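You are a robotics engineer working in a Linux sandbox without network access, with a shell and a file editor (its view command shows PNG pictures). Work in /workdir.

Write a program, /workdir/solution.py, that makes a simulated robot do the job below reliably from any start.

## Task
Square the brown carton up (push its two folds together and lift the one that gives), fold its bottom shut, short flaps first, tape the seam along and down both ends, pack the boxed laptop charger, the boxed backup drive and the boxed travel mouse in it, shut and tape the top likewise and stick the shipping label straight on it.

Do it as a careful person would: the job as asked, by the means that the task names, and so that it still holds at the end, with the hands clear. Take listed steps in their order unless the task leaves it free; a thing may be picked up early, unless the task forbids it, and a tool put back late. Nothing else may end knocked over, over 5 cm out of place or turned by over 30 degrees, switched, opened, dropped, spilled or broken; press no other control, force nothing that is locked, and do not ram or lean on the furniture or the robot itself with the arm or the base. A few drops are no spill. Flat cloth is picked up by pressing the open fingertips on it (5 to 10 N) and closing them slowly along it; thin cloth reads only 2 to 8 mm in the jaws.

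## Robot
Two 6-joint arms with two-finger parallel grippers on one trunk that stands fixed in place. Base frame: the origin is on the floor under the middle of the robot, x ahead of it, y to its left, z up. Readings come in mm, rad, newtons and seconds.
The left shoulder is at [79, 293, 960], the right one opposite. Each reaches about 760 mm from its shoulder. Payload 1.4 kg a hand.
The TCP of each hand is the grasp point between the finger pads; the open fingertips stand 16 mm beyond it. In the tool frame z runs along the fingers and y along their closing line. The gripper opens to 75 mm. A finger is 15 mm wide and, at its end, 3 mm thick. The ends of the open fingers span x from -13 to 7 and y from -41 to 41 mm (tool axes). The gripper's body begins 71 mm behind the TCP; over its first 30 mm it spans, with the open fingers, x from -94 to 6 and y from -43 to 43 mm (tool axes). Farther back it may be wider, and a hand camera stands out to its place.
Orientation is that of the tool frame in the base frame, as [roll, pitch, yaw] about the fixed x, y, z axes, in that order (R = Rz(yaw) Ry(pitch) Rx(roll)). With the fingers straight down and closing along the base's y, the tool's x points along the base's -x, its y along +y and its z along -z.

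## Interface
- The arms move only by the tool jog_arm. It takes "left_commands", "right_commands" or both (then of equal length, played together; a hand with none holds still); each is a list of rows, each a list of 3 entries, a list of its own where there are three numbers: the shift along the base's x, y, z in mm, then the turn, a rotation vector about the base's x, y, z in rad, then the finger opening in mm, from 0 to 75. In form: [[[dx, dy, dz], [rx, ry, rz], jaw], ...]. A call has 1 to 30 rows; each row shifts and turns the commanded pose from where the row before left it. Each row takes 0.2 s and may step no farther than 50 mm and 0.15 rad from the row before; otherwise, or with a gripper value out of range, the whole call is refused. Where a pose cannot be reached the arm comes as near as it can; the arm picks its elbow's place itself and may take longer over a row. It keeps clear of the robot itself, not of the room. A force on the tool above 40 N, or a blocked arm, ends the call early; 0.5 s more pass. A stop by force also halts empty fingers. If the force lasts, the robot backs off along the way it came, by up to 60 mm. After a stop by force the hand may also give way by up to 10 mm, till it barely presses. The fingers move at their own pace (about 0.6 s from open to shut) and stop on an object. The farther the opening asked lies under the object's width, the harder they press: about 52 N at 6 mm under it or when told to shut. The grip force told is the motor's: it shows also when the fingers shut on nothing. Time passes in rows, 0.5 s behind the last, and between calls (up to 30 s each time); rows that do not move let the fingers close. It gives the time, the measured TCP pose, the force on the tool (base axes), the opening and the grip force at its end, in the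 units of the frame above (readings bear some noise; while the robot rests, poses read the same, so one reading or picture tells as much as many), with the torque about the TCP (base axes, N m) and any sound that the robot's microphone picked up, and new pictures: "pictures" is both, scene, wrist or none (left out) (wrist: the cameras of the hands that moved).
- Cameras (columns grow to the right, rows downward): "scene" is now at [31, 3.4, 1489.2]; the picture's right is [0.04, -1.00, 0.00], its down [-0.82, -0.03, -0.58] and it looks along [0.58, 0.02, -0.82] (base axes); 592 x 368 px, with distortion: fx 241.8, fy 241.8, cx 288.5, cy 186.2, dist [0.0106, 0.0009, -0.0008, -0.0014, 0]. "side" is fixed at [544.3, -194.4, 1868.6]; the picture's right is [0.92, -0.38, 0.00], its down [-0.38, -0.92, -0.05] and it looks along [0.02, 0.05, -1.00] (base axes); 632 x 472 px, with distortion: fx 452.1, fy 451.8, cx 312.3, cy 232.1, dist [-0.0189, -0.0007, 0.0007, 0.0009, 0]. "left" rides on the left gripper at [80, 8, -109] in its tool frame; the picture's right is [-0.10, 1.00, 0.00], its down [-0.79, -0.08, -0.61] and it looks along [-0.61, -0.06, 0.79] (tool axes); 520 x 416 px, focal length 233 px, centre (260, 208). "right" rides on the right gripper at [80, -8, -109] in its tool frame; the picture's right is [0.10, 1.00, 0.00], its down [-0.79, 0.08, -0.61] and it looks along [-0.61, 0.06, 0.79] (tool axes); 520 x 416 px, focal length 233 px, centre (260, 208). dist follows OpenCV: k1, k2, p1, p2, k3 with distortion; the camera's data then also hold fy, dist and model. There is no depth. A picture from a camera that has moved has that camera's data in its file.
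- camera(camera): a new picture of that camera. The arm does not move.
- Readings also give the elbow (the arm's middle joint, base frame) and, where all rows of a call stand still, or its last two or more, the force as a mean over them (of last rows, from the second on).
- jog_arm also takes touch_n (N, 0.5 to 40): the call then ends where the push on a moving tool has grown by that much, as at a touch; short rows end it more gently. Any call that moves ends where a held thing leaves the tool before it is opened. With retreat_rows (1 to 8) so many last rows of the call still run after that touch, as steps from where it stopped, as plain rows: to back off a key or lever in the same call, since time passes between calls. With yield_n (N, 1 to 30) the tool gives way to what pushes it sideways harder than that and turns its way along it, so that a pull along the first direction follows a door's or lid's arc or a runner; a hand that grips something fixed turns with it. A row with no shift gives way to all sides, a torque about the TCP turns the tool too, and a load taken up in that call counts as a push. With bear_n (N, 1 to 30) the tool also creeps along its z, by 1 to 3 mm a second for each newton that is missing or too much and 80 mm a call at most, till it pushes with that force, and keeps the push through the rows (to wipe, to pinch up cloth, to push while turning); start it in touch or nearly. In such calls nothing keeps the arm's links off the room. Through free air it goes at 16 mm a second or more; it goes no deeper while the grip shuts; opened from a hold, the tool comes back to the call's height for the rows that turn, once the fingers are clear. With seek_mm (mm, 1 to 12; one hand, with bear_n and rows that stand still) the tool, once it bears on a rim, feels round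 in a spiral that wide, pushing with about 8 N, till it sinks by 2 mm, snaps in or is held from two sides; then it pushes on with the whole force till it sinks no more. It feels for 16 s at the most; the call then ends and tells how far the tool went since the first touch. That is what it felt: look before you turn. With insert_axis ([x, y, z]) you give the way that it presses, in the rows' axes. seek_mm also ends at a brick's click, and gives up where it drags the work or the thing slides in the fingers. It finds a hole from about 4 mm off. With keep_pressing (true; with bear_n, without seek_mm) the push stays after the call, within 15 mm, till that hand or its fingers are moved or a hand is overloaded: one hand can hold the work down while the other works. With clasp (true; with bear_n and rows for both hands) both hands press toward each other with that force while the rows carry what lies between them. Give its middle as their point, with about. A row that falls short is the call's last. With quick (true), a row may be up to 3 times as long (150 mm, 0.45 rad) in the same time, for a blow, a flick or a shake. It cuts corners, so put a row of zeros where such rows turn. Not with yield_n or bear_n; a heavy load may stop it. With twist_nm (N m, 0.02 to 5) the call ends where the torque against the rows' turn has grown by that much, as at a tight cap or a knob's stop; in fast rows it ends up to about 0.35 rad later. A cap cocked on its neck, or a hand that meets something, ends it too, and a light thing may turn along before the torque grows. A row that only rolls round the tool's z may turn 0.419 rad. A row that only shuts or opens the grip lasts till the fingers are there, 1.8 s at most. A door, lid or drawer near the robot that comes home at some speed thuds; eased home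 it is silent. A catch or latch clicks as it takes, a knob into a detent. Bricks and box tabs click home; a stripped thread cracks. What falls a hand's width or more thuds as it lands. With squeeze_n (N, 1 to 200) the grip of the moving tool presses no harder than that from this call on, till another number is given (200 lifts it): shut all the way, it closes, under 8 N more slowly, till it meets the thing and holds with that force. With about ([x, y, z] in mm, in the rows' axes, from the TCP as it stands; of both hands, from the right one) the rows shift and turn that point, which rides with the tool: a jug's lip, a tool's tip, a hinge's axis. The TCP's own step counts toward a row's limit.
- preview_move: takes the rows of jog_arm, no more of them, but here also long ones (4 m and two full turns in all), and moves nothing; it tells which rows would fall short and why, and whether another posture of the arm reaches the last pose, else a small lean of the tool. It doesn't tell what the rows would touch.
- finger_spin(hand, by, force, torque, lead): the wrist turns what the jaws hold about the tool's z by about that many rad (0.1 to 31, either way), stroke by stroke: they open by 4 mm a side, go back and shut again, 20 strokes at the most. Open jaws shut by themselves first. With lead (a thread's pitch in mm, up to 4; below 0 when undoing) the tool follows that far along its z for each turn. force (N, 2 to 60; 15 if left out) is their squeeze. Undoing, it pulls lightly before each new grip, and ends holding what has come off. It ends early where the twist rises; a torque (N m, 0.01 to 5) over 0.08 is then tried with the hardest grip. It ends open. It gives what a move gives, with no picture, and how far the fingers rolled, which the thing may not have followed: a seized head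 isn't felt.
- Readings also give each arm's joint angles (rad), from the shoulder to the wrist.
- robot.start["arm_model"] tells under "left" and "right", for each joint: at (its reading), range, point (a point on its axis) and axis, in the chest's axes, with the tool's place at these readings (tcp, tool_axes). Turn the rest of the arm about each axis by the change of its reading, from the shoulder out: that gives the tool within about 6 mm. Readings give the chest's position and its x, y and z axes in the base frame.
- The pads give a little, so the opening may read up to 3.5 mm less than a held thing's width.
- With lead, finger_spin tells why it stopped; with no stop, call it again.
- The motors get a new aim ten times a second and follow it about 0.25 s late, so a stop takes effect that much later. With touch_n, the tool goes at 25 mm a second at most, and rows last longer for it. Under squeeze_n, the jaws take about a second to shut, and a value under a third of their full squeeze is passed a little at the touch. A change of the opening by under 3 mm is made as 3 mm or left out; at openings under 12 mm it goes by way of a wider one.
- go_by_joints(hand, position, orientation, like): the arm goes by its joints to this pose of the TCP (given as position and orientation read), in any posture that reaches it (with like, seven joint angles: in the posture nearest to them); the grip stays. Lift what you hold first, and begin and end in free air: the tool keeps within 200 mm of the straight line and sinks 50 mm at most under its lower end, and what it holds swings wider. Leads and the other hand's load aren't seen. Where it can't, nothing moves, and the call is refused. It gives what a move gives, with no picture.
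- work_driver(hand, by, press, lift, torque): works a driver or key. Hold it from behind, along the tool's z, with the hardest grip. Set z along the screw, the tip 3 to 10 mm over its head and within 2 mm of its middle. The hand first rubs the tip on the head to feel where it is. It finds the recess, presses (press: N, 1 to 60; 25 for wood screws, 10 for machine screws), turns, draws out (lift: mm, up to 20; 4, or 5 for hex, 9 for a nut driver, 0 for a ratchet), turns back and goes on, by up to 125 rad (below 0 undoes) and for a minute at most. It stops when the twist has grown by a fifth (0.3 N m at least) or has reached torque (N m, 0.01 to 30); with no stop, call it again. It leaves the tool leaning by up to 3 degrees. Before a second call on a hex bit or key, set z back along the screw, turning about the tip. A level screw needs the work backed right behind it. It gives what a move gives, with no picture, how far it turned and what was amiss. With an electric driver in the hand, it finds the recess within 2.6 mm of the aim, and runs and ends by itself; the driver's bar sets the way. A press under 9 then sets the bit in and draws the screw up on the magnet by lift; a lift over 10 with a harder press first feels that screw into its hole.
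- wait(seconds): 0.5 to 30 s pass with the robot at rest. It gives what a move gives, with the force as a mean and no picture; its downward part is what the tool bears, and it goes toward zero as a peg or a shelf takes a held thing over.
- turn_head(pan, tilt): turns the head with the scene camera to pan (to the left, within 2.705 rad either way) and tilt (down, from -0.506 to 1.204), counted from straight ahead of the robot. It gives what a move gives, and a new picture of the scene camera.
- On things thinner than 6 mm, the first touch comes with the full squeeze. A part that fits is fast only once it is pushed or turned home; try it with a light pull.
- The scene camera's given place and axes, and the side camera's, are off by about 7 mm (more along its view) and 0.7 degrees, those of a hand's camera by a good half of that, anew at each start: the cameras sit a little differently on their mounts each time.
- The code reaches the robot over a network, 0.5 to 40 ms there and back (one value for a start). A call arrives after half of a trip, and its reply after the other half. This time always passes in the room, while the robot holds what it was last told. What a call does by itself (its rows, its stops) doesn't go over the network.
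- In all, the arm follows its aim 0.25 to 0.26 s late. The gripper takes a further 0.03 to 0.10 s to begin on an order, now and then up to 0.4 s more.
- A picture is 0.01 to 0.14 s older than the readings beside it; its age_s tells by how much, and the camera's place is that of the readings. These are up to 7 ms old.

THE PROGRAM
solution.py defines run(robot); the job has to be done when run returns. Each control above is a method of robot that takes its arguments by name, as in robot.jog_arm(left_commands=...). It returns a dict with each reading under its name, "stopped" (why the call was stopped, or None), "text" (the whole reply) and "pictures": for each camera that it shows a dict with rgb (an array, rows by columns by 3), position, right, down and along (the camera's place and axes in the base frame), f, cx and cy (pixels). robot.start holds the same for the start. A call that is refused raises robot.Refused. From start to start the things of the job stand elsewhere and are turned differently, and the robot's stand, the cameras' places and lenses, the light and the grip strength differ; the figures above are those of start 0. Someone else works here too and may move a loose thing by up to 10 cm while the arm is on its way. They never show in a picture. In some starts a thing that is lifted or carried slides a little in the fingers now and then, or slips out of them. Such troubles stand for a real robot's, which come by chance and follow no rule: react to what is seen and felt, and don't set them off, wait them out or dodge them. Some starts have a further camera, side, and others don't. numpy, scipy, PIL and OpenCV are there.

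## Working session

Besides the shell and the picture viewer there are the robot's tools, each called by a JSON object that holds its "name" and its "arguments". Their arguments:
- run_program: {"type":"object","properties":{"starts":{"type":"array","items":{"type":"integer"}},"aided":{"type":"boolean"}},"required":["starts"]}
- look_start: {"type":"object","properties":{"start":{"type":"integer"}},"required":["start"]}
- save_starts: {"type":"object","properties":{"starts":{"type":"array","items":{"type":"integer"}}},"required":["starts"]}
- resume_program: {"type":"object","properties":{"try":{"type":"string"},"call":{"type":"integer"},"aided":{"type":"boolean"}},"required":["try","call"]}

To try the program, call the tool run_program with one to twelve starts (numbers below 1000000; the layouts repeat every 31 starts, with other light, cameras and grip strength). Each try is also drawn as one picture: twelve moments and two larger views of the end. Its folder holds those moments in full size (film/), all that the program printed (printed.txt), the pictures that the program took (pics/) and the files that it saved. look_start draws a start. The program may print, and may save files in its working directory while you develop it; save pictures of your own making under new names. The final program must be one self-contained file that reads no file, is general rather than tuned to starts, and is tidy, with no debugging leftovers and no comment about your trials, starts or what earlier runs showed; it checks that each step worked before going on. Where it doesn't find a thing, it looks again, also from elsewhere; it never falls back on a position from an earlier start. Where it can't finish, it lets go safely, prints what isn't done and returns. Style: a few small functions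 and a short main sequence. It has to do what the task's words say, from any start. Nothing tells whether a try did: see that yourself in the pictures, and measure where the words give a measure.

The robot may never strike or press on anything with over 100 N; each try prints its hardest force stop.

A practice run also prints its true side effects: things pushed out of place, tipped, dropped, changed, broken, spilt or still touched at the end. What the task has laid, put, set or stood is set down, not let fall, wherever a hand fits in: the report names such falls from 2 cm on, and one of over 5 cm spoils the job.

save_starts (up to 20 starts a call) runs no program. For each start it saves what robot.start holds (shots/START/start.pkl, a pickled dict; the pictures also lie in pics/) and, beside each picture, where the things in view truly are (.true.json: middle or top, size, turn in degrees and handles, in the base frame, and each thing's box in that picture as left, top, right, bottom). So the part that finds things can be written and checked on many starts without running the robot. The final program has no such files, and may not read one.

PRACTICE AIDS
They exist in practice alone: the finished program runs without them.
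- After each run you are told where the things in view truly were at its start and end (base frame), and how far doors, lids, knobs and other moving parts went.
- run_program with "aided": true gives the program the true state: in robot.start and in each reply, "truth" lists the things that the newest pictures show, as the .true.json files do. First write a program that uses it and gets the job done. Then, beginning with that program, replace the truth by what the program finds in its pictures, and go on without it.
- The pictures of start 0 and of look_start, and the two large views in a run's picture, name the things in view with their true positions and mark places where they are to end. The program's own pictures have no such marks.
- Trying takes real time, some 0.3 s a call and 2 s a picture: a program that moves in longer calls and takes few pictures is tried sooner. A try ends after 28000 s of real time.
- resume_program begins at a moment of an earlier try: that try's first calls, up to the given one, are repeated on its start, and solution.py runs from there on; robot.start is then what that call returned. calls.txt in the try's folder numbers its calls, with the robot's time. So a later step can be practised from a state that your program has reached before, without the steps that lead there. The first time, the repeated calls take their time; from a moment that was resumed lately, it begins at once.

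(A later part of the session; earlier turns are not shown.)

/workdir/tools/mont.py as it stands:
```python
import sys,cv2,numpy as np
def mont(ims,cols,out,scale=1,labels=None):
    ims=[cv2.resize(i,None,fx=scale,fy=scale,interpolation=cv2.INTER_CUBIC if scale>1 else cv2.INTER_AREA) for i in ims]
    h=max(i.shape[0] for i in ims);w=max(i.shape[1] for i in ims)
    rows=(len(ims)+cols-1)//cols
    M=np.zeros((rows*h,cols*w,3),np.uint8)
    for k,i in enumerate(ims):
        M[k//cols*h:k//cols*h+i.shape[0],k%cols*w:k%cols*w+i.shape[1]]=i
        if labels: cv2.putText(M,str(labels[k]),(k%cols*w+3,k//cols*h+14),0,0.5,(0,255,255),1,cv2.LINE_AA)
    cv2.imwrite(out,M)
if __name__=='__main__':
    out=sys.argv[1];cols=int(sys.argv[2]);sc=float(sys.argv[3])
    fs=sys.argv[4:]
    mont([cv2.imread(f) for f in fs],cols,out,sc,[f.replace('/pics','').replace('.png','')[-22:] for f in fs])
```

```bash
cd /workdir; cat src/68_turn.py src/70_pack.py; cat tools/sol tools/sm
```

```text
# ---------------------------------------------------------------- turning the carton over

AXLE_HEIGHT, AXLE_OFF, CLASP = 100.0, 50.0, 12.0


def foremost(tool, direction):
    """The corner of the shut fingertips that leads in a direction."""
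    return TIP + np.clip(tool.T @ direction * 5, -1, 1) * [10, 3, 0]


def roll_over(bot, place):
    """Lift the carton between two fingertips on its ends, so that it swings onto its far wall; tells whether it has."""
    pose, solids = bot.belief['carton'], bot.belief.solids('carton')
    along, around = level(pose[2]), obstacles(bot, ['carton'])
    axle, lying = on_bench(pose, AXLE_HEIGHT) + AXLE_OFF * level(pose[2] + 90), SHORT / 2 + BOARD + AXLE_OFF
    heights = AXLE_HEIGHT + np.array([0, 5, 12, 24, 36, 48, 58, 66, 70, 60, 45, lying - AXLE_HEIGHT])
    middles = [on_bench(axle + share * (on_bench(place) - axle), height) for share, height in zip(np.linspace(0, 1, 12), heights)]
    scenes = [around + [(normals @ spin.T, offsets - normals @ axle + normals @ spin.T @ middle, True)
                        for normals, offsets in map(faces, solids)]
              for middle, angle in zip(middles, (0, 2, 6, 12, 20, 30, 45, 65, 80, 90, 90, 90)) for spin in [turn(along, angle)]]

    def pivots(hand):
        inward = -SIDE[hand] * along
        for tool in sorted((tool for tool in TOOLS if inward @ tool[:, 2] > 0.4), key=lambda tool: -inward @ tool[:, 2]):
            yield [Aim(middle - (LONG / 2 + BOARD + off) * inward, tool, 0, at=foremost(tool, inward))
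                   for middle, off in zip(middles + middles[::11], [0] * 12 + [26] * 2)]
    paths = {hand: choose(bot, hand, pivots(hand), scenes + scenes[::11], enough=12)[:12] for hand in HANDS}
    leads = dict.fromkeys(HANDS, ZERO)

    def both(step, off=0, push=0):
        return {hand: aims[step]._replace(point=aims[step].point + leads[hand] + off * SIDE[hand] * along,
                                          force=-push * SIDE[hand] * along) for hand, aims in paths.items()}
    for hand, aim in both(0, 26).items():
        go(bot, hand, aim)
    for step, off, push in [(0, 16, 0), (0, 8, 0), (0, 0, 0), (0, 0, CLASP / 2)] + [(k, 0, CLASP) for k in range(12)]:
        bot.move(6, **both(step, off, push))
        misses = {hand: bot.where(hand, aims[step].at).point - aims[step].point for hand, aims in paths.items()}
        leads = {hand: leads[hand] - 0.6 * (miss - (miss @ along) * along) for hand, miss in misses.items()}
        bot.note('clasp', step, *[np.round(np.array([along, np.cross(along, Z), Z]) @ v).astype(int) for v in (*misses.values(), *leads.values())])
        if step in (4, 6, 8, 10, 11): bot.show()  # DEV
        if push and (misses['right'] - misses['left']) @ along > 22:
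            bot.note('RETRY slipped at', step)
            break
    bot.move(**both(step))
    bot.move(10, **both(step, 26))
    if step > 5:
        bot.belief.set('carton', [*middles[step][:2], pose[2]], [1, 1, 1], lying_shape)
    watch_carton(bot, np.pad([12, 12, 6], (0, len(bot.belief['carton']) - 3)))
    return step > 5


def lying_shape(pose):
    """The carton on its far wall, about the axle that it swung on; its top flaps point along v."""
    origin, u, v = placed(pose)
    half = (UPSIDE_DOWN + BOARD) / 2
    return [slab('card', origin + (AXLE_HEIGHT - half) * v, (LONG / 2 + BOARD) * u, half * v, (SHORT + 2 * BOARD) * Z)]


def turn_over(bot):
    """Turn the carton onto its taped bottom, in two quarter turns."""
    place = work_place(bot)
    if not any(roll_over(bot, place) for _ in range(3)):
        raise Trouble('the carton slips from the fingertips')
    bot.mark('lying')
    origin, _, v = placed(bot.belief['carton'])
    tip_up(bot, origin + (AXLE_HEIGHT - FLAP) * v + (SHORT + 1.5 * BOARD) * Z, -v, place, UPRIGHT)
    watch_carton(bot, [15, 15, 8, 1, 5, 5, 5, 10])


# ---------------------------------------------------------------- packing

PACKING = {'charger': (1, 0), 'drive': (-1, 0), 'mouse': (-1, ITEMS['drive'][3])}
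ROW, ITEM_SQUEEZE, OVER_FLAPS = 28.0, 18, 240.0
Grasp = namedtuple('Grasp', 'axes at')
Grasp.__doc__ = "The tool frame in an item's axes, and the middle of the item's top in the tool frame."


def item_grasps(pitches=(0,), tilts=(0,), twists=(0,), offsets=(0,)):
    """Grasps across an item's width, the straightest first."""
    ways = sorted(product(pitches, tilts, twists, offsets), key=lambda way: np.abs(way) @ [1, 5, 3, 2])
    return [Grasp(axes, offset * axes[0]) for pitch, tilt, twist, offset in ways for side in (1, -1)
            for axes in [turn(Z, twist) @ turn(X, tilt) @ frame(-Z, side * X) @ turn(Y, pitch)]]


GRASPS = {'right': item_grasps(), 'left': item_grasps(range(-40, 31, 10), (0, 10, -10), (0, 12, -12), (0, 24, -24))}


def item_path(name, pose, grasp, opened=True):
    """Aims from above down to the top of an item that lies at pose."""
    top, tool = on_bench(pose, ITEMS[name][3] + 3), turn(Z, pose[2]) @ grasp.axes
    jaw = min(75, ITEMS[name][2] + 16 + 30 * np.sqrt(1 - grasp.axes[1, 1] ** 2)) if opened else None
    return [Aim(top + up * Z - back * tool[:, 2], tool, jaw, at=grasp.at) for up, back in ((30, 45), (20, 12), (0, 0))]


def item_bulk(name):
    """Points on an item's sides, about the middle of its top."""
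    _, length, width, height = ITEMS[name]
    return np.array(list(product(np.linspace(-length, length, 5) / 2, (-width / 2, width / 2), (0, -height))))


def pick_path(bot, hand, name, needed=-5):
    return choose(bot, hand, (item_path(name, bot.belief[name], grasp) for grasp in GRASPS[hand]),
                  [obstacles(bot, [name])], enough=14, needed=needed)


def pick_item(bot, hand, name):
    """Go over an item, look whether it is still there, and lift it; gives the grasp once the fingers have straightened it."""
    go(bot, other_hand(hand), REST)
    hover = pick_path(bot, hand, name)[0]
    grasp = Grasp(turn(Z, -bot.belief[name][2]) @ hover.tool, hover.at)
    go(bot, hand, hover)
    confirm(bot, name, hand)
    aims = item_path(name, bot.belief[name], grasp, False)
    bot.move(10, hold=0, **{hand: aims[1]})
    bot.arrive(hand, aims[2])
    if not -5 < bot.grip(hand, 0, ITEM_SQUEEZE) - ITEMS[name][2] < 8:
        raise Trouble(f'the {name} is not in the fingers')
    bot.belief.drop(name)
    bot.loads[hand] = Load(1.5, grasp.at, item_bulk(name) @ grasp.axes + grasp.at)
    bot.move(15, **{hand: aims[1::-1]})
    return Grasp(frame(-Z, X) @ rot(np.arcsin(grasp.axes[2, 0]) * Y), grasp.at * [1, 0, 1])


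def put_item(bot, hand, name, aims):
    """Lower an item along some aims till it is down, let it go, and come back the same way."""
    go(bot, hand, aims[0])
    with suppress(Trouble):
        bot.move(15, hold=0, **{hand: aims[:-2]})
        lead = bot.arrive(hand, aims[-2])
        bot.move(6, hold=2, **{hand: aims[-1]._replace(point=aims[-1].point + lead)})
    bot.show('put ' + name)
    bot.grip(hand, ITEMS[name][2] + 5)
    bot.loads[hand], height = Load(), bot.where(hand, aims[0].at).point[2]
    bot.move(18, **{hand: [aim for aim in aims[-2:0:-1] if aim.point[2] > height] + aims[:1]})


def hand_over(bot, name):
    """Set an item down with the left hand where the right one can take it."""
    grasp, walls = pick_item(bot, 'left', name), obstacles(bot)

    def room(spot):
        outline = on_bench(spot, ITEMS[name][3]) + item_bulk(name) @ turn(Z, spot[2]).T
        yield min(on_bench(spot) @ bot.edge[0] - bot.edge[1] - 25, clearance(outline, walls))
        for hand, grasps in (('left', [grasp]), ('right', GRASPS['right'])):
            yield max(min(min(ease(hand, aim, 75, walls), reach_left(bot, hand, aim)) for aim in item_path(name, spot, g)[::2])
                      for g in grasps)
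    spots = sorted(product(range(300, 501, 20), range(-40, 161, 20), range(0, 360, 15)),
                   key=lambda spot: np.linalg.norm(np.subtract(spot, (340, 60, 140))))
    spot, least = best_of(spots, room, 18)
    bot.note('spot', spot, least)
    put_item(bot, 'left', name, item_path(name, spot, grasp, False))
    bot.belief.set(name, spot, [5, 5, 4], partial(item_shape, name))


def stow_path(bot, name):
    """Aims from over the flaps down to an item's place in the carton; the hand's body stays near the middle."""
    (origin, u, v), (row, under) = placed(bot.belief['carton']), PACKING[name]
    heights = [*np.linspace(OVER_FLAPS, 85 + under / 2, 7), 2 * BOARD + under + ITEMS[name][3] + 11]
    return [Aim(origin - 4 * u + np.interp(height, [105, 180], [row * ROW, 0]) * v + height * Z,
                turn(u, np.interp(height, [105, OVER_FLAPS], [row * 15, -16])) @ frame(-Z, u), at=ZERO)
            for height in heights]


def pack(bot, name):
    if not succeeds(pick_path, bot, 'right', name, 5):
        hand_over(bot, name)
    pick_item(bot, 'right', name)
    go(bot, 'right', stow_path(bot, name)[0])
    glance(bot, ['scene', 'right'], 'carton', [4, 4, 2, 1, 3, 3, 3, 3])
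    if bot.gap('right') < ITEMS[name][2] - 5:
        raise Trouble(f'the {name} has slipped from the fingers')
    put_item(bot, 'right', name, stow_path(bot, name))


def pack_all(bot):
    for name in PACKING:
        persist(bot, name, HANDS, pack, name)
    watch_carton(bot, [8, 8, 4, 1, 4, 4, 4, 4])
#!/bin/bash
# tools/sol < body  -> solution.py
cd /workdir; { echo "import sys; sys.path.insert(0,'/workdir/tools')"; echo "from kit import *"; echo "@guard"; echo "def run(b):"; sed 's/^/    /'; } > solution.py; python3 tools/build.py; python3 -m py_compile solution.py build/job.py
#!/bin/bash
# summary of a batch: tools/sm 107 [regex]
for d in /workdir/runs/$1_*; do echo "== $(basename $d) $(grep MARK $d/log.txt | tail -1 | cut -c6-)"; grep -E "${2:-FAILED|RETRY|TROUBLE}" $d/log.txt | sed -E 's/ +/ /g; s/\[ /[/g; s/\.0([], ])/\1/g' | cut -c1-${3:-230}; done
```

```bash
cd /workdir; cat src/30_things.py; sed -n 1,150p src/20_sight.py
```

```text
# ---------------------------------------------------------------- the things' shapes

ITEMS = {'charger': ('blue', 120, 55, 34), 'drive': ('green', 100, 52, 24), 'mouse': ('orange', 95, 56, 36)}
LONG, SHORT, FLAP, BOARD = 210.0, 150.0, 76.0, 3.5
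WALL = 91.0
UPSIDE_DOWN, UPRIGHT = WALL + FLAP, WALL + BOARD


def placed(pose):
    """Origin on the bench and the two level axes of a pose [x, y, turn, ...]."""
    return on_bench(pose), level(pose[2]), level(pose[2] + 90)


def mat_shape(pose):
    origin, u, v = placed(pose)
    return [slab('mat', origin, 179.7 * u, 179.7 * v, 0.1 * Z)]


def leaflet_space(belief, back):
    """Where the leaflet leans on its stand, just behind the mat and the flat carton."""
    mat, side = on_bench(belief['mat']), np.cross(Z, back)
    foot = 32 + max(((solid.corners - mat) @ back).max() for name in ('mat', 'carton') for solid in belief.solids(name))
    return slab('white', mat + (foot + 58) * back - 20 * side, 58 * back, 230 * side, 275 * Z + 90 * back)


def item_shape(name, pose):
    colour, length, width, height = ITEMS[name]
    origin, u, v = placed(pose)
    return [slab(colour, origin, (length - 0.7) / 2 * u, (width - 0.7) / 2 * v, (height - 0.5) * Z)]


def creases(pose):
    """The four creases of the lying carton [x, y, turn, opening]: the low fold first, the high third."""
    origin, u, _ = placed(pose)
    low, up = origin - LONG / 2 * u + BOARD * Z, SHORT * mix(u, Z, pose[3])
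    return [low, low + LONG * u, low + LONG * u + up, low + up]


def tube_shape(pose):
    """The carton lying on a long wall; its bottom flaps point toward -v."""
    v, corners, solids = placed(pose)[2], creases(pose), []
    for k, (a, b) in enumerate(zip(corners, corners[1:] + corners[:1])):
        along, half = unit(b - a), WALL / 2 - 4 * (k % 2)
        skin = BOARD * np.cross(v, along)
        solids.append(slab('card', (a + b) / 2, (b - a) / 2, half * v, skin))
        solids.append(slab('card', (a + b) / 2, (b - a) / 2 - 3 * along, (half + FLAP) * v, skin))
    return solids


def flat_shape(pose):
    return tube_shape([*pose[:3], 2])


def hinges(rim, pose):
    """Middle, half length and inward direction of the upper hinges of the standing carton.

    The pose is [x, y, turn, skew, then the four flaps' angles]; turn is the heading of its
    left end, and the hinges come in the order left, right, near, far.
    """
    middle, along, across = on_bench(pose, rim), level(pose[2]), level(pose[2] - 90 + pose[3])
    ends = [(middle + side * (LONG + BOARD) / 2 * along - 4 * Z, SHORT / 2 * across, side * np.cross(across, Z))
            for side in (1, -1)]
    return ends + [(middle - side * (SHORT + BOARD) / 2 * across, LONG / 2 * along, side * np.cross(along, Z))
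                   for side in (1, -1)]


def box_shape(rim, pose):
    solids = []
    for (middle, half, inward), angle in zip(hinges(rim, pose), pose[4:]):
        drop, flap = (middle[2] - BENCH) / 2 * Z, FLAP / 2 * mix(Z, inward, angle)
        skin = BOARD * mix(-inward, Z, angle)
        solids.append(slab('card', middle - drop + BOARD / 2 * inward, half, drop, -BOARD * inward))
        solids.append(slab('card', middle + flap - skin / 2, half - 3 * unit(half), flap, skin))
    return solids


def gun_solids(middle, u, v):
    """The tape gun's roll, hub, steel plate and handle; u runs from the handle to the roller, the hub is at u x v."""
    w, ring = np.cross(u, v), np.array([mix(u, v, angle) for angle in range(0, 360, 20)])
    plate = np.array([[-80, 12], [27, 14], [104, -56], [94, -64], [-80, -44]]) @ [u, v]
    return [prism('orange', middle - 25 * w + 54 * ring, 50 * w), prism('red', middle + 24 * w + 38.3 * ring, 2 * w),
            prism('steel', middle - 29 * w + plate, 2 * w), slab('red', middle - 127 * u - 26.5 * v - 15 * w, 64 * u, 10.5 * v, 30 * w)]


def gun_shape(pose):
    """The tape gun lying hub up, about the roll's middle."""
    origin, u, v = placed(pose)
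    roll, hub, _, handle = gun_solids(origin + 29 * Z, u, v)
    return [roll, hub, handle]


def overturned_shape(pose):
    origin, u, v = placed(pose)
    roll, _, plate, handle = gun_solids(origin + 29 * mix(Z, -u, 4), mix(u, Z, 4), -v)
    return [roll, plate, handle]


def on_edge_shape(pose):
    """The tape gun standing on its roll and the end of its handle, hub to its left."""
    origin, u, _ = placed(pose)
    return gun_solids(origin + 54 * Z, mix(u, Z, 21), mix(-Z, u, 21))[::3]


def feeder_shape(pose):
    """The label feeder and the label on it, about the label's middle; u runs across the label."""
    origin, u, v = placed(pose)
    return [slab('dark', origin + 26 * v, 60 * u, 59 * v, 74 * Z),
            slab('white', origin + 75 * Z, 38.5 * u, 57.5 * v, 0.1 * Z)]


# ---------------------------------------------------------------- estimating from pictures

Solid = namedtuple('Solid', 'colour corners')
ARM_SIGMA = np.r_[[0.009] * 3, [0.035] * 3, 8, 4, 3, [4] * 3, [0.006] * 3]
HEAD_SIGMA = np.r_[[7] * 3, [0.012] * 3]
JITTER = np.r_[[0.0022] * 3, [0.0042] * 3]


class Belief:
    """All that is estimated (arm errors, camera mounts, things), as one Gaussian in named blocks."""

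    def __init__(self):
        self.mean, self.cov, self.slots, self.shapes = np.zeros(0), np.zeros((0, 0)), {}, {}

    def __getitem__(self, name):
        return self.mean[self.slots[name]]

    def set(self, name, value, sigma, shape=None):
        self.drop(name)
        self.slots[name] = len(self.mean) + np.arange(len(sigma))
        self.mean = np.r_[self.mean, np.broadcast_to(value, len(sigma))]
        self.cov = np.pad(self.cov, (0, len(sigma)))
        self.loosen(name, sigma)
        if shape:
            self.shapes[name] = shape

    def loosen(self, name, sigma):
        self.cov[self.slots[name], self.slots[name]] += np.square(sigma)

    def drop(self, name):
        self.shapes.pop(name, None)
        gone = self.slots.pop(name, None)
        if gone is not None:
            self.mean = np.delete(self.mean, gone)
            self.cov = np.delete(np.delete(self.cov, gone, 0), gone, 1)
            self.slots = {k: v - len(gone) * (v[0] > gone[0]) for k, v in self.slots.items()}

    def solids(self, name):
        return self.shapes[name](self[name])


class View:
    """A picture, its colour classes, and where its camera is believed to be."""

    def __init__(self, camera, picture, joints=None, mount=None):
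        self.camera, self.joints, self.mount = camera, joints, mount
        self.rgb = cv2.GaussianBlur(np.asarray(picture['rgb'], np.float32), (0, 0), 0.8)
        self.focal = np.array([picture['f'], picture.get('fy', picture['f'])])
        self.centre = np.array([picture['cx'], picture['cy']])
        self.dist = picture.get('dist', np.zeros(5))
        self.told = camera_pose(picture)
        self.eye, self.axes = self.told
        self.masks, self.unhidden = {}, np.ones(self.rgb.shape[:2], bool)

    def place(self, belief, jitter=0.0):
        """Put the camera where it is believed; returns how it moves with its block and jitter."""
        block = belief[self.camera]
        if self.joints is None:
            self.eye, self.axes = self.told[0] + block[:3], rot(block[3:]) @ self.told[1]
            return np.eye(6), np.zeros((6, 6))
        points, tool, axes = true_arm(self.camera, self.joints + jitter, block)
        self.eye = points[-1] + tool @ (self.mount[0] + block[9:12])
        self.axes = tool @ rot(block[12:]) @ self.mount[1]
        by_joint = np.vstack([np.cross(axes, self.eye - points[:6]).T, axes.T])
        return np.hstack([by_joint, np.eye(6, 3), np.kron(np.eye(2), tool)]), by_joint

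    def project(self, points):
        local = (points - self.eye) @ self.axes
        xy = local[..., :2] / np.maximum(local[..., 2:], 1.0)
        k1, k2, p1, p2, k3 = self.dist
        r2 = np.minimum(np.square(xy).sum(-1, keepdims=True), 4)
        skew = np.array([p2, p1])
        xy = xy * (1 + r2 * (k1 + r2 * (k2 + r2 * k3)) + 2 * (xy @ skew)[..., None]) + r2 * skew
        return self.centre + self.focal * xy

    def sample(self, image, points):
        return read_at(image, self.project(points))

    def hide(self, centres, radii):
        """Leave out what some balls cover."""
        covered, depths = np.zeros(self.unhidden.shape, np.uint8), (centres - self.eye) @ self.axes[:, 2]
        for pixel, radius, depth in zip(self.project(centres), radii, depths):
            if depth > radius + 20:
                cv2.circle(covered, tuple(pixel.round().astype(int).tolist()), int(self.focal[0] * radius / depth + 2), 1, -1)
        self.unhidden &= covered == 0

    def bench_colour(self):
        ground = self.sample(self.rgb, bench_grid(0, 10)[25:60, 25:125]).reshape(-1, 3)
        ground = ground[ground.min(1) > 40]
        low, high = np.percentile(ground.min(1), [75, 92])
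        return np.median(ground[(ground.min(1) >= low) & (ground.min(1) <= high)], 0)

    def classify(self, bench_colour):
        """Sort the pixels by their colour relative to that of the bench top."""
        logs = np.log((self.rgb + 4) / (bench_colour + 4))
        red, blue, light = logs[..., 0] - logs[..., 1], logs[..., 2] - logs[..., 1], logs.mean(2)
        off_mat, off_roll = np.hypot(red + 0.385, blue + 0.07), red - 0.13 + 0.53 * blue
        masks = dict(
            mat=(off_mat < 0.08) & (light > -1.4),
            bench=(abs(red) < 0.09) & (abs(blue) < 0.12) & (light > -0.6),
            card=(np.hypot(red - 0.17, blue + 0.21) < 0.08) & (light > -1.8),
            blue=(blue > 0.2) & (red < -0.09),
            green=(red < -0.14) & (abs(blue - 0.39 * red - 0.07) < 0.09) & (off_mat > 0.06),
            orange=(red > 0.15) & (blue < -0.6 * red) & (off_roll > np.interp(blue, [-0.34, -0.3, 0], [-0.15, 0.02, -0.13]))
            & ((red > 0.25) | (blue > -0.33)),
            red=(red > 0.55) & (blue > -0.25),
            dark=(light < -0.8) & (abs(red + 0.03) < 0.15) & (blue > -0.11) & (blue < 0.21),
            steel=(abs(red) < 0.1) & (blue > np.interp(light, [-0.7, -0.4], [-0.08, 0.035])),
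            white=(light > -0.3) & (abs(red + 0.04) < 0.06) & (blue > 0.045))
        masks['orange'] |= (red > 0.09) & (light > -0.03) & (blue > -0.25) & (blue < 0.06)
        for colour in ('blue', 'green', 'orange'):
            masks[colour] = binary_fill_holes(masks[colour])
        masks['open'] = self.unhidden
        if self.joints is not None:
            blobs = cv2.connectedComponents(masks['dark'].astype(np.uint8))[1]
            hand = (blobs == np.bincount(blobs[-60:].ravel(), masks['dark'][-60:].ravel()).argmax())
            masks['open'] = self.unhidden & (cv2.dilate(hand.astype(np.uint8), np.ones((5, 5))) == 0)
        self.masks = {name: (mask & masks['open']).astype(np.float32) for name, mask in masks.items()}

    def beside(self, colour):
        """What may lie next to the outline of a solid of this colour."""
        if colour in ('mat', 'white'):
            return self.masks['bench' if colour == 'mat' else 'dark']
        return self.masks['open'] * (1 - self.masks[colour]) * (1 - self.masks['dark'])


def camera_pose(picture):
    u, _, vt = np.linalg.svd(np.column_stack([picture[k] for k in ('right', 'down', 'along')]))
    return np.array(picture['position'], float), u @ vt


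def read_at(image, pixels):
    return cv2.remap(image, pixels.astype(np.float32), None, cv2.INTER_LINEAR)


def bench_grid(height, step):
    x, y = np.meshgrid(np.arange(100, 850, step), np.arange(-850, 550, step), indexing='ij')
    return np.dstack([x, y, np.full(x.shape, BENCH + height)])


def prism(colour, outline, rise):
    """A convex solid: an outline and the same outline shifted by rise."""
    return Solid(colour, np.vstack([outline, np.asarray(outline) + rise]))


def slab(colour, middle, half_a, half_b, rise):
    return prism(colour, middle + np.array([half_a + half_b, half_b - half_a,
                                            -half_a - half_b, half_a - half_b]), rise)
```

```bash
cd /workdir; cat tools/kit.py | head -230; ls runs/155_start73 | head -80
```

```text
"dev harness: logging, truth, checkpoints"
import sys,os,glob,pickle,time,traceback
sys.path[:0]=['/workdir/build']
import job
from job import *
np.set_printoptions(precision=1,suppress=True,linewidth=200)
def log(*a):
    with open('log.txt','a') as f: print(*a,file=f)
I=lambda v:np.round(v).astype(int)
class Proxy:
    def __init__(s,robot): s.r=robot;s.start=robot.start;s.Refused=robot.Refused;s.said=set();s.calls=0;s.truth={};s.seen=set();s.note(robot.start)
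    def note(s,r):
        if r.get('truth'): s.seen={t['name'] for t in r['truth']}
        for t in r.get('truth') or []: s.truth[t['name']]=t
    def __getattr__(s,n):
        def f(**k):
            r=getattr(s.r,n)(**k);s.calls+=1;s.note(r)
            for l in r.get('text','').split('\n'):
                if any(w in l.lower() for w in('sound','heard','microphone')) and l.strip()!='heard: rip': log('   ~',l[:150])
                elif n=='jog_arm' and not re.match(r'(time|left_|right_|chest|head pan|heard|$)',l) and l[:40] not in s.said: s.said.add(l[:40]);log('   ?',l[:500])
            return r
        return f
class Dev(Bot):
    heard=[];rested=None;gauge=0
    def play(s,stages,hold,**k):
        steps=stages[0]
        try: Bot.play(s,stages,hold,**k)
        except Trouble as e: log('  TROUBLE',str(e)[:100],[l[:400] for l in s.reply['text'].split('\n') if 'reach' in l],[I(s.where(h).point) for h in steps]);raise
        fr=[f for f in traceback.extract_stack() if f.name not in('play','move','travel','grip')][-1]
        for h in steps if fr.name not in('to','roll_over') else ():
            a=s.aims[h];w=s.where(h,a.at);q,m=inverse(h,tcp_of(a),a.tool)
            log('%s:%d'%(fr.name[:9],fr.lineno),'%.0f'%s.reply['time'],h[0],I(w.point),'e',I(w.point-a.point),I(np.degrees(rotvec(w.tool@a.tool.T))),'F',I(s.force(h)),'g%.0f'%s.gap(h),'!!%d'%m if m<3 else '')
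    def miss(s):
        T=s.robot.truth;w=[T.get('brown carton '+n) for n in('left wall','right wall')]
        if None in w or not w[0]['name'] in s.robot.seen or not w[1]['name'] in s.robot.seen: return ''
        a,c=[np.array(x['centre']) for x in w];p=s.belief['carton'];e=p[:2]+s.gauge-(a+c)[:2]/2
        return 'ERR along %.1f across %.1f yaw %.1f'%(e@level(p[2])[:2],e@level(p[2]-90)[:2],wrap(p[2]-heading_of(a-c),180))
    def errs(s): return errs(s.belief,{k:v for k,v in s.robot.truth.items()})
    def snap(s,c):
        v=Bot.snap(s,c);return v
    def mark(s,name):
        s.reply=s.robot.wait(seconds=0.5);d={k:v for k,v in s.__dict__.items() if k not in('robot','reply','rested')}
        pickle.dump((d,s.robot.calls,s.robot.truth,[s.reply[h+'_position'] for h in HANDS]),open('mark_%.1f.pkl'%s.reply['time'],'wb'));log('MARK',name,'call',s.robot.calls,'t',s.reply['time'])
    def show(s,tag='',cam='side'):
        r=s.robot.camera(camera=cam if cam in s.robot.start['pictures'] or s.has_side else 'scene');T=s.robot.truth;t=T.get('brown carton')
        if t: log('   >',tag,I(t['centre']),'yaw',t['yaw'],'tilt',t.get('tilt'),'old'*('brown carton' not in s.robot.seen),' '.join('%s=%s'%(''.join(w[0] for w in n.split()[2:]),t['now']) for n,t in sorted(T.items()) if 'now' in t and n in s.robot.seen and 'back wall' not in n and 'right wall' not in n and abs(t['now'])>1.5),[n for n in s.robot.seen if 'tape' in n and n!='red tape gun'] or '')
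def fix(b): b.__dict__.setdefault('fixtures',[(*faces(leaflet_space(b.belief,b.edge[0])),False)])
BORROW=[]
def begin(robot):
    p=Proxy(robot);st=robot.start
    if st['time']>0:
        found=[]
        for f in sorted(glob.glob('/workdir/runs/*/mark_*.pkl'))[::-1]:
            dt=abs(float(f.split('mark_')[1][:-4])-st['time'])
            if dt<.35:
                d,n,T,pos=pickle.load(open(f,'rb'));found.append((dt+max(np.abs(np.array(x)-st[h+'_position']).max() for h,x in zip(HANDS,pos)),len(found),f,d,n,T))
        if found and min(found)[0]<3:
            e,_,f,d,n,T=min(found)
            if e>.4:log('state mismatch',e,f)
            b=Dev.__new__(Dev);b.__dict__.update(d);b.loads={h:Load(*l) for h,l in b.loads.items()};b.__dict__.setdefault('homes',{});b.__dict__.setdefault('adrift',set());b.robot=p;b.reply=st;fix(b);p.calls=n;p.truth={**T,**p.truth};return b
        if BORROW:
            d,n,T,pos=pickle.load(open(sorted(glob.glob('/workdir/runs/%s/mark_*.pkl'%BORROW[0]),key=lambda f:float(f.split('mark_')[1][:-4]))[BORROW[1]],'rb'))
            b=Dev.__new__(Dev);b.__dict__.update(d);b.loads={h:Load() for h in HANDS};b.robot=p;b.reply=st;fix(b);p.calls=BORROW[2];p.truth={**T,**p.truth}
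            for h in HANDS: b.take_up(h);b.aims[h]=b.where(h);b.jaws[h]=b.gap(h)
            return b
        raise SystemExit('NO STATE %s %s %s'%(st['time'],st['left_position'],st['right_position']))
    b=Dev(p);b.has_side='side' in st['pictures'];return b
def describe(tool):
    heading, slope = heading_of(tool[:, 2]), np.degrees(np.arcsin(-tool[2, 2]))
    return round(heading), round(slope), round(heading_of((reaching(heading, slope).T @ tool)[:, 0]))
job.describe=describe;BOT=[];_refine=job.refine
def logged_refine(belief,views,reaches,names=None,rough=False):
    r=_refine(belief,views,reaches,names,rough)
    if BOT and not rough:
        f=sys._getframe(1);n=f.f_locals.get('name','carton');who=f.f_code.co_name;who=f.f_back.f_code.co_name if who=='refit' else who
        if who in('pin_down','check_seat'): pass
        elif who=='survey': log('   # fits',{k:round(float(v),2) for k,v in r.items()})
        else: log('   # fit',who,n,'%.2f'%r[n],belief[n],BOT[0].miss() if n=='carton' and len(belief[n])==8 else '')
    return r
job.refine=logged_refine
def note(s,*a): log('   #',*a)
Dev.note=note
def truths(T):
    o={}
    for n,k in(('charger','boxed laptop charger'),('drive','boxed backup drive'),('mouse','boxed travel mouse'),('feeder','shipping label'),('carton','brown carton')):
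        if k in T:o[n]=np.r_[T[k]['centre'][:2],T[k]['yaw']]
    if 'red tape gun' in T:t=T['red tape gun'];o['gun']=np.r_[(t['centre']+38.5*level(t['yaw'])+9.5*level(t['yaw']+90))[:2],t['yaw']]
    return o
def errs(belief,T):
    s=''
    for n,t in truths(T).items():
        if n in belief.slots:
            e=belief[n][:3]-t;e[2]=wrap(e[2],360 if n in('gun','feeder') else 180);s+=' %s %s'%(n[:2],e)
    return s
def pin(b):
    "shift the belief's gauge onto the truth (dev only)"
    T=truths(b.robot.truth);d=np.mean([T[n][:2]-b.belief[n][:2] for n in ITEMS],0);B=b.belief
    b.gauge=d;log('pinned',d)

def guard(f):
    def run(robot):
        b=begin(robot);BOT[:]=[b]
        try: f(b)
        except Exception as e:
            fr=traceback.extract_tb(e.__traceback__);log('FAILED',repr(e)[:150],[(x.name,x.lineno) for x in fr[2:8]]);b.show()
    return run
class DryRobot:
    "kinematic stand-in: goes exactly where it is told"
    Refused=RuntimeError
    def __init__(s,b): s.b=b;s.truth={};s.seen=set();s.calls=0;s.t=0;s.start=dict(pictures={})
    def reply(s,**k):
        r=dict(time=s.t,stopped=None,text='')
        for h in HANDS:
            p,R=s.b.sent[h];r.update({h+'_position':p,h+'_orientation':Rotation.from_matrix(R).as_euler('xyz'),h+'_joint angles':np.insert(inverse(h,p,R)[0],2,0),h+'_finger_gap':max(s.b.jaws[h],s.gap),h+'_contact_force':ZERO})
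        return r
    gap=2.5
    def jog_arm(s,**k): s.t+=.5+.2*len(k.get('left_commands',k.get('right_commands')));return s.reply()
    wait=reply
    def go_by_joints(s,**k): return s.reply()
def dry(run,name=-1):
    "state of a checkpoint with a kinematic robot; pictures are skipped"
    f=sorted(glob.glob('/workdir/runs/%s*/mark_*.pkl'%run),key=lambda f:float(f.split('mark_')[1][:-4]))[name];d,n,T,pos=pickle.load(open(f,'rb'))
    b=Dev.__new__(Dev);b.__dict__.update(d);b.loads={h:Load(*l) for h,l in b.loads.items()};b.adrift=set();fix(b);b.robot=DryRobot(b);b.robot.truth=T;b.reply=b.robot.reply();b.show=b.mark=lambda *a:None;b.snap=lambda c:None;b.miss=lambda:''
    BOT[:]=[];job.refine=lambda bel,v,r,names=None,rough=False:dict.fromkeys(bel.shapes,.6);job.stands=lambda *a:False;b.follow=lambda h,aims:(b.move(10,**{h:aims}),ZERO)[1]
    os.chdir('/tmp');open('log.txt','w');return b
def why(hand,aim,jaw,walls,other=None):
    c,room=job.balls(hand,aim,jaw);R=job.RADII;o=[(2*room,'room%s'%I(np.degrees(inverse(hand,tcp_of(aim),aim.tool)[0])))]
    nm=lambda i:str(I(job.HAND_BALLS[i,:3])) if i<len(job.HAND_BALLS) else 'arm%d'%(i-len(job.HAND_BALLS))
    for k,(n,off,t) in enumerate(walls+job.FURNITURE):
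        g=(c@n.T-off).max(1)-R;g=(g+2)/job.FROM_TIP if t else g;o.append((g.min(),'%s~w%d%s'%(nm(g.argmin()),k-len(walls),'t'*int(t))))
    if other is not None:
        G=cdist(c,other[0])-job.BERTHS-job.BERTHS[:,None];i,j=np.unravel_index(G.argmin(),G.shape);o.append((G.min(),nm(i)+'~other'+nm(j)))
    return min(o)
def explain(limit=8):
    "make choose print what binds"
    old=job.choose
    def choose(bot,hand,plans,scenes,beside=(None,),enough=25,needed=0,spare=0):
        p=old(bot,hand,plans,scenes,beside,enough,-99,spare);mate=other_hand(hand);jaw=bot.jaws[hand];r=[]
        for k,(a,w,o) in enumerate(zip(p,cycle(scenes),cycle(beside))):
            jaw=jaw if a.jaw is None else a.jaw;e=why(hand,a,jaw,w,o and job.balls(mate,o,bot.jaws[mate] if o.jaw is None else o.jaw))
            if e[0]<limit:r.append('%d:%.0f %s'%(k,*e))
        print('  ',traceback.extract_stack()[-2].name,hand,describe(p[-1].tool),r);return p
    job.choose=choose

def steps(b,first=0,last=99):
    for k,(w,f) in list(enumerate(STEPS))[first:last+1]:
        f(b)
        if k==0 and b.robot.truth: pin(b)
        b.show('done %d'%k);b.mark('%d %s'%(k,w))
calls.txt
film
film.png
log.txt
mark_1090.1.pkl
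mark_1187.7.pkl
mark_1270.4.pkl
mark_132.2.pkl
mark_1417.1.pkl
mark_1540.1.pkl
mark_1571.4.pkl
mark_329.1.pkl
mark_376.2.pkl
mark_470.3.pkl
mark_557.6.pkl
mark_708.1.pkl
mark_772.9.pkl
mark_815.4.pkl
pics
printed.txt
solution.py
```

```bash
cd /workdir; ls runs/155_start73/pics/*.png | tail -24; tools/seg 155_start73 "MARK 10" "MARK 12" 150 | head -70
```

```text
runs/155_start73/pics/816_scene.png
runs/155_start73/pics/817_right.png
runs/155_start73/pics/822_right.png
runs/155_start73/pics/826_right.png
runs/155_start73/pics/827_right.png
runs/155_start73/pics/842_scene.png
runs/155_start73/pics/843_left.png
runs/155_start73/pics/844_right.png
runs/155_start73/pics/906_scene.png
runs/155_start73/pics/910_left.png
runs/155_start73/pics/911_right.png
runs/155_start73/pics/912_side.png
runs/155_start73/pics/917_scene.png
runs/155_start73/pics/918_left.png
runs/155_start73/pics/922_scene.png
runs/155_start73/pics/923_left.png
runs/155_start73/pics/926_left.png
runs/155_start73/pics/930_side.png
runs/155_start73/pics/933_scene.png
runs/155_start73/pics/934_left.png
runs/155_start73/pics/935_right.png
runs/155_start73/pics/942_left.png
runs/155_start73/pics/945_left.png
runs/155_start73/pics/998_side.png
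MARK 10 tape the top call 869 t 1417.1
go:952 1420 r [439 -300 1336] e [-1 0 -2] [0 1 1] F [0 0 -2] g75 
 # ease left 25 (-31, 55, 0)
go:952 1422 l [539 144 1034] e [4 -1 1] [0 0 0] F [-2 1 -1] g75 
 # confirm feeder 0.64 [655.3 71.6 -89. ] [655. 70. -90.]
 # fit confirm feeder 0.27 [655.8 70. -90.7] 
 # ease left 12 (-1, 20, -90)
go:951 1430 l [555 74 900] e [-1 0 -10] [2 2 -1] F [0 0 -1] g75 
go:952 1431 l [542 73 832] e [-1 1 -3] [1 1 0] F [0 1 0] g30 
 # fit glance feeder 0.16 [656.3 72. -89.6] 
arrive:717 1436 l [603 72 819] e [4 0 4] [0 -1 0] F [-2 -1 1] g30 
arrive:720 1437 l [600 72 813] e [3 0 2] [0 0 0] F [0 0 2] g30 
 > at label [530 -115 787] yaw -48 tilt 90 btf=90.2 ftf=90.3 ltf=90 lw=89.9 rtf=90 
take_labe:2331 1439 l [602 71 824] e [6 0 13] [-1 -3 1] F [-2 0 3] g0 
take_labe:2332 1440 l [578 72 817] e [2 1 0] [0 0 0] F [1 0 -2] g0 
take_labe:2333 1445 l [510 70 924] e [1 -1 -1] [0 0 -1] F [0 0 -1] g0 
 > label [530 -115 787] yaw -48 tilt 90 btf=90.2 ftf=90.3 ltf=90 lw=89.9 rtf=90 
go:952 1448 l [496 -220 890] e [6 1 4] [0 0 1] F [-2 2 0] g0 
 # fit glance carton 0.59 [465.8 -167.5 132.1 0.6 79.8 80. 91.2 90.3] ERR along -4 across -5.4 yaw 0.5
 # ease right 20 (60, 80, -60)
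stick_lab:2354 1451 l [493 -219 842] e [3 3 -2] [0 1 1] F [0 0 1] g0 
arrive:717 1453 l [495 -220 835] e [4 1 -1] [1 0 1] F [0 -1 1] g0 
arrive:720 1454 l [490 -222 833] e [2 1 -5] [1 0 0] F [1 -1 0] g0 
go:952 1460 r [481 -212 885] e [3 -4 3] [0 -1 -1] F [0 0 0] g0 
stick_lab:2358 1462 r [477 -212 841] e [-1 -4 5] [-1 0 0] F [0 0 2] g0 
stick_lab:2359 1463 r [474 -211 835] e [-4 -3 -2] [0 1 -1] F [0 0 9] g0 
 > pinned [530 -115 787] yaw -48 tilt 90 btf=90.2 ftf=90.2 ltf=89.9 lw=89.9 rtf=89.9 
stick_lab:2361 1465 l [490 -222 833] e [3 1 -5] [1 0 0] F [0 0 0] g12 
stick_lab:2362 1468 l [446 -172 888] e [2 -2 2] [-1 0 0] F [0 0 -1] g12 
 > laid [530 -115 787] yaw -48 tilt 90 btf=90.2 ftf=90.2 ltf=89.9 lw=89.9 rtf=89.9 
go:952 1474 l [443 298 1339] e [4 -2 1] [-1 -1 0] F [0 0 0] g12 
stick_lab:2365 1475 r [480 -211 878] e [2 -3 -3] [0 0 0] F [2 0 -1] g0 
 # ease right 25 (42, 80, 0)
go:952 1478 r [467 -194 884] e [2 -1 3] [0 0 1] F [-2 -1 0] g54 
dab:2341 1480 r [464 -195 844] e [-1 -2 5] [0 0 1] F [0 0 1] g54 
dab:2342 1481 r [462 -196 836] e [-3 -2 -1] [0 1 0] F [0 1 7] g54 
dab:2343 1482 r [467 -194 843] e [1 0 -3] [0 0 1] F [1 2 -1] g54 
dab:2341 1483 r [451 -204 839] e [-3 -1 0] [0 1 0] F [1 1 1] g54 
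dab:2342 1485 r [450 -205 835] e [-5 -2 -1] [0 1 0] F [1 2 12] g54 
dab:2343 1486 r [455 -204 844] e [1 -1 -2] [0 0 0] F [0 1 -1] g54 
dab:2341 1487 r [442 -215 839] e [-2 -2 -1] [0 1 -1] F [2 1 0] g54 
dab:2342 1488 r [439 -214 834] e [-6 -2 -2] [0 1 -1] F [1 2 9] g54 
dab:2343 1489 r [446 -213 844] e [1 -1 -2] [0 0 -1] F [0 1 -1] g54 
dab:2341 1490 r [478 -185 843] e [3 -1 4] [0 0 0] F [-2 0 0] g54 
dab:2342 1492 r [470 -187 835] e [-5 -3 -1] [0 1 0] F [-1 1 7] g54 
dab:2343 1493 r [477 -185 845] e [2 -1 -1] [0 0 0] F [3 0 0] g54 
dab:2341 1494 r [489 -177 846] e [3 -2 7] [0 -1 0] F [0 0 0] g54 
dab:2342 1495 r [482 -178 835] e [-4 -3 -1] [0 1 0] F [0 0 9] g54 
dab:2343 1497 r [487 -177 843] e [1 -2 -3] [0 0 0] F [0 0 -1] g54 
dab:2341 1498 r [450 -183 840] e [-3 -3 1] [0 1 0] F [2 0 0] g54 
dab:2342 1499 r [447 -184 835] e [-5 -4 -1] [0 1 0] F [1 0 8] g54 
dab:2343 1500 r [455 -183 845] e [2 -3 -1] [0 0 0] F [0 0 -2] g54 
dab:2341 1501 r [441 -191 841] e [-1 -2 1] [0 1 0] F [1 1 0] g54 
dab:2342 1503 r [437 -193 835] e [-5 -4 -1] [0 1 0] F [-1 0 5] g54 
dab:2343 1504 r [443 -191 845] e [0 -2 -1] [0 0 0] F [-1 0 -1] g54 
dab:2341 1505 r [429 -202 840] e [-3 -4 1] [0 1 0] F [2 0 0] g54 
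dab:2342 1506 r [427 -203 834] e [-5 -4 -2] [-1 1 0] F [-1 0 5] g54 
dab:2343 1507 r [431 -200 844] e [0 -2 -2] [0 0 0] F [0 0 -2] g54 
dab:2341 1509 r [466 -172 844] e [4 -2 5] [0 0 0] F [0 0 0] g54 
dab:2342 1510 r [458 -173 835] e [-5 -3 -1] [0 1 0] F [0 1 6] g54 
dab:2343 1511 r [466 -173 845] e [3 -3 -2] [0 0 0] F [0 0 -1] g54 
dab:2341 1512 r [474 -165 846] e [1 -4 6] [0 0 0] F [-1 0 1] g54 
dab:2342 1513 r [469 -166 836] e [-4 -5 -1] [0 1 0] F [0 0 8] g54 
dab:2343 1514 r [476 -163 844] e [2 -2 -2] [0 0 0] F [1 -1 -1] g54 
dab:2341 1516 r [439 -168 840] e [-1 -3 1] [0 1 0] F [3 1 1] g54 
dab:2342 1517 r [436 -170 835] e [-3 -5 -1] [0 1 0] F [1 0 12] g54 
dab:2343 1518 r [442 -167 844] e [2 -2 -2] [0 0 0] F [0 0 0] g54 
dab:2341 1519 r [426 -177 840] e [-3 -2 1] [0 1 0] F [1 1 0] g54 
dab:2342 1520 r [424 -178 836] e [-5 -4 0] [0 1 0] F [1 1 10] g54 
dab:2343 1522 r [431 -176 845] e [2 -1 -2] [0 0 0] F [1 1 0] g54 
```

```bash
cd /workdir; P=runs/155_start73/pics; ls $P/*.png | tail -8; python3 tools/mont.py v/a.png 3 0.8 $P/922_scene.png $P/923_left.png $P/926_left.png $P/933_scene.png $P/934_left.png $P/935_right.png $P/942_left.png $P/945_left.png $(ls $P/1*_scene.png | awk -F/ 'length($NF)>13' | head -1)
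```

```text
runs/155_start73/pics/926_left.png
runs/155_start73/pics/930_side.png
runs/155_start73/pics/933_scene.png
runs/155_start73/pics/934_left.png
runs/155_start73/pics/935_right.png
runs/155_start73/pics/942_left.png
runs/155_start73/pics/945_left.png
runs/155_start73/pics/998_side.png
```

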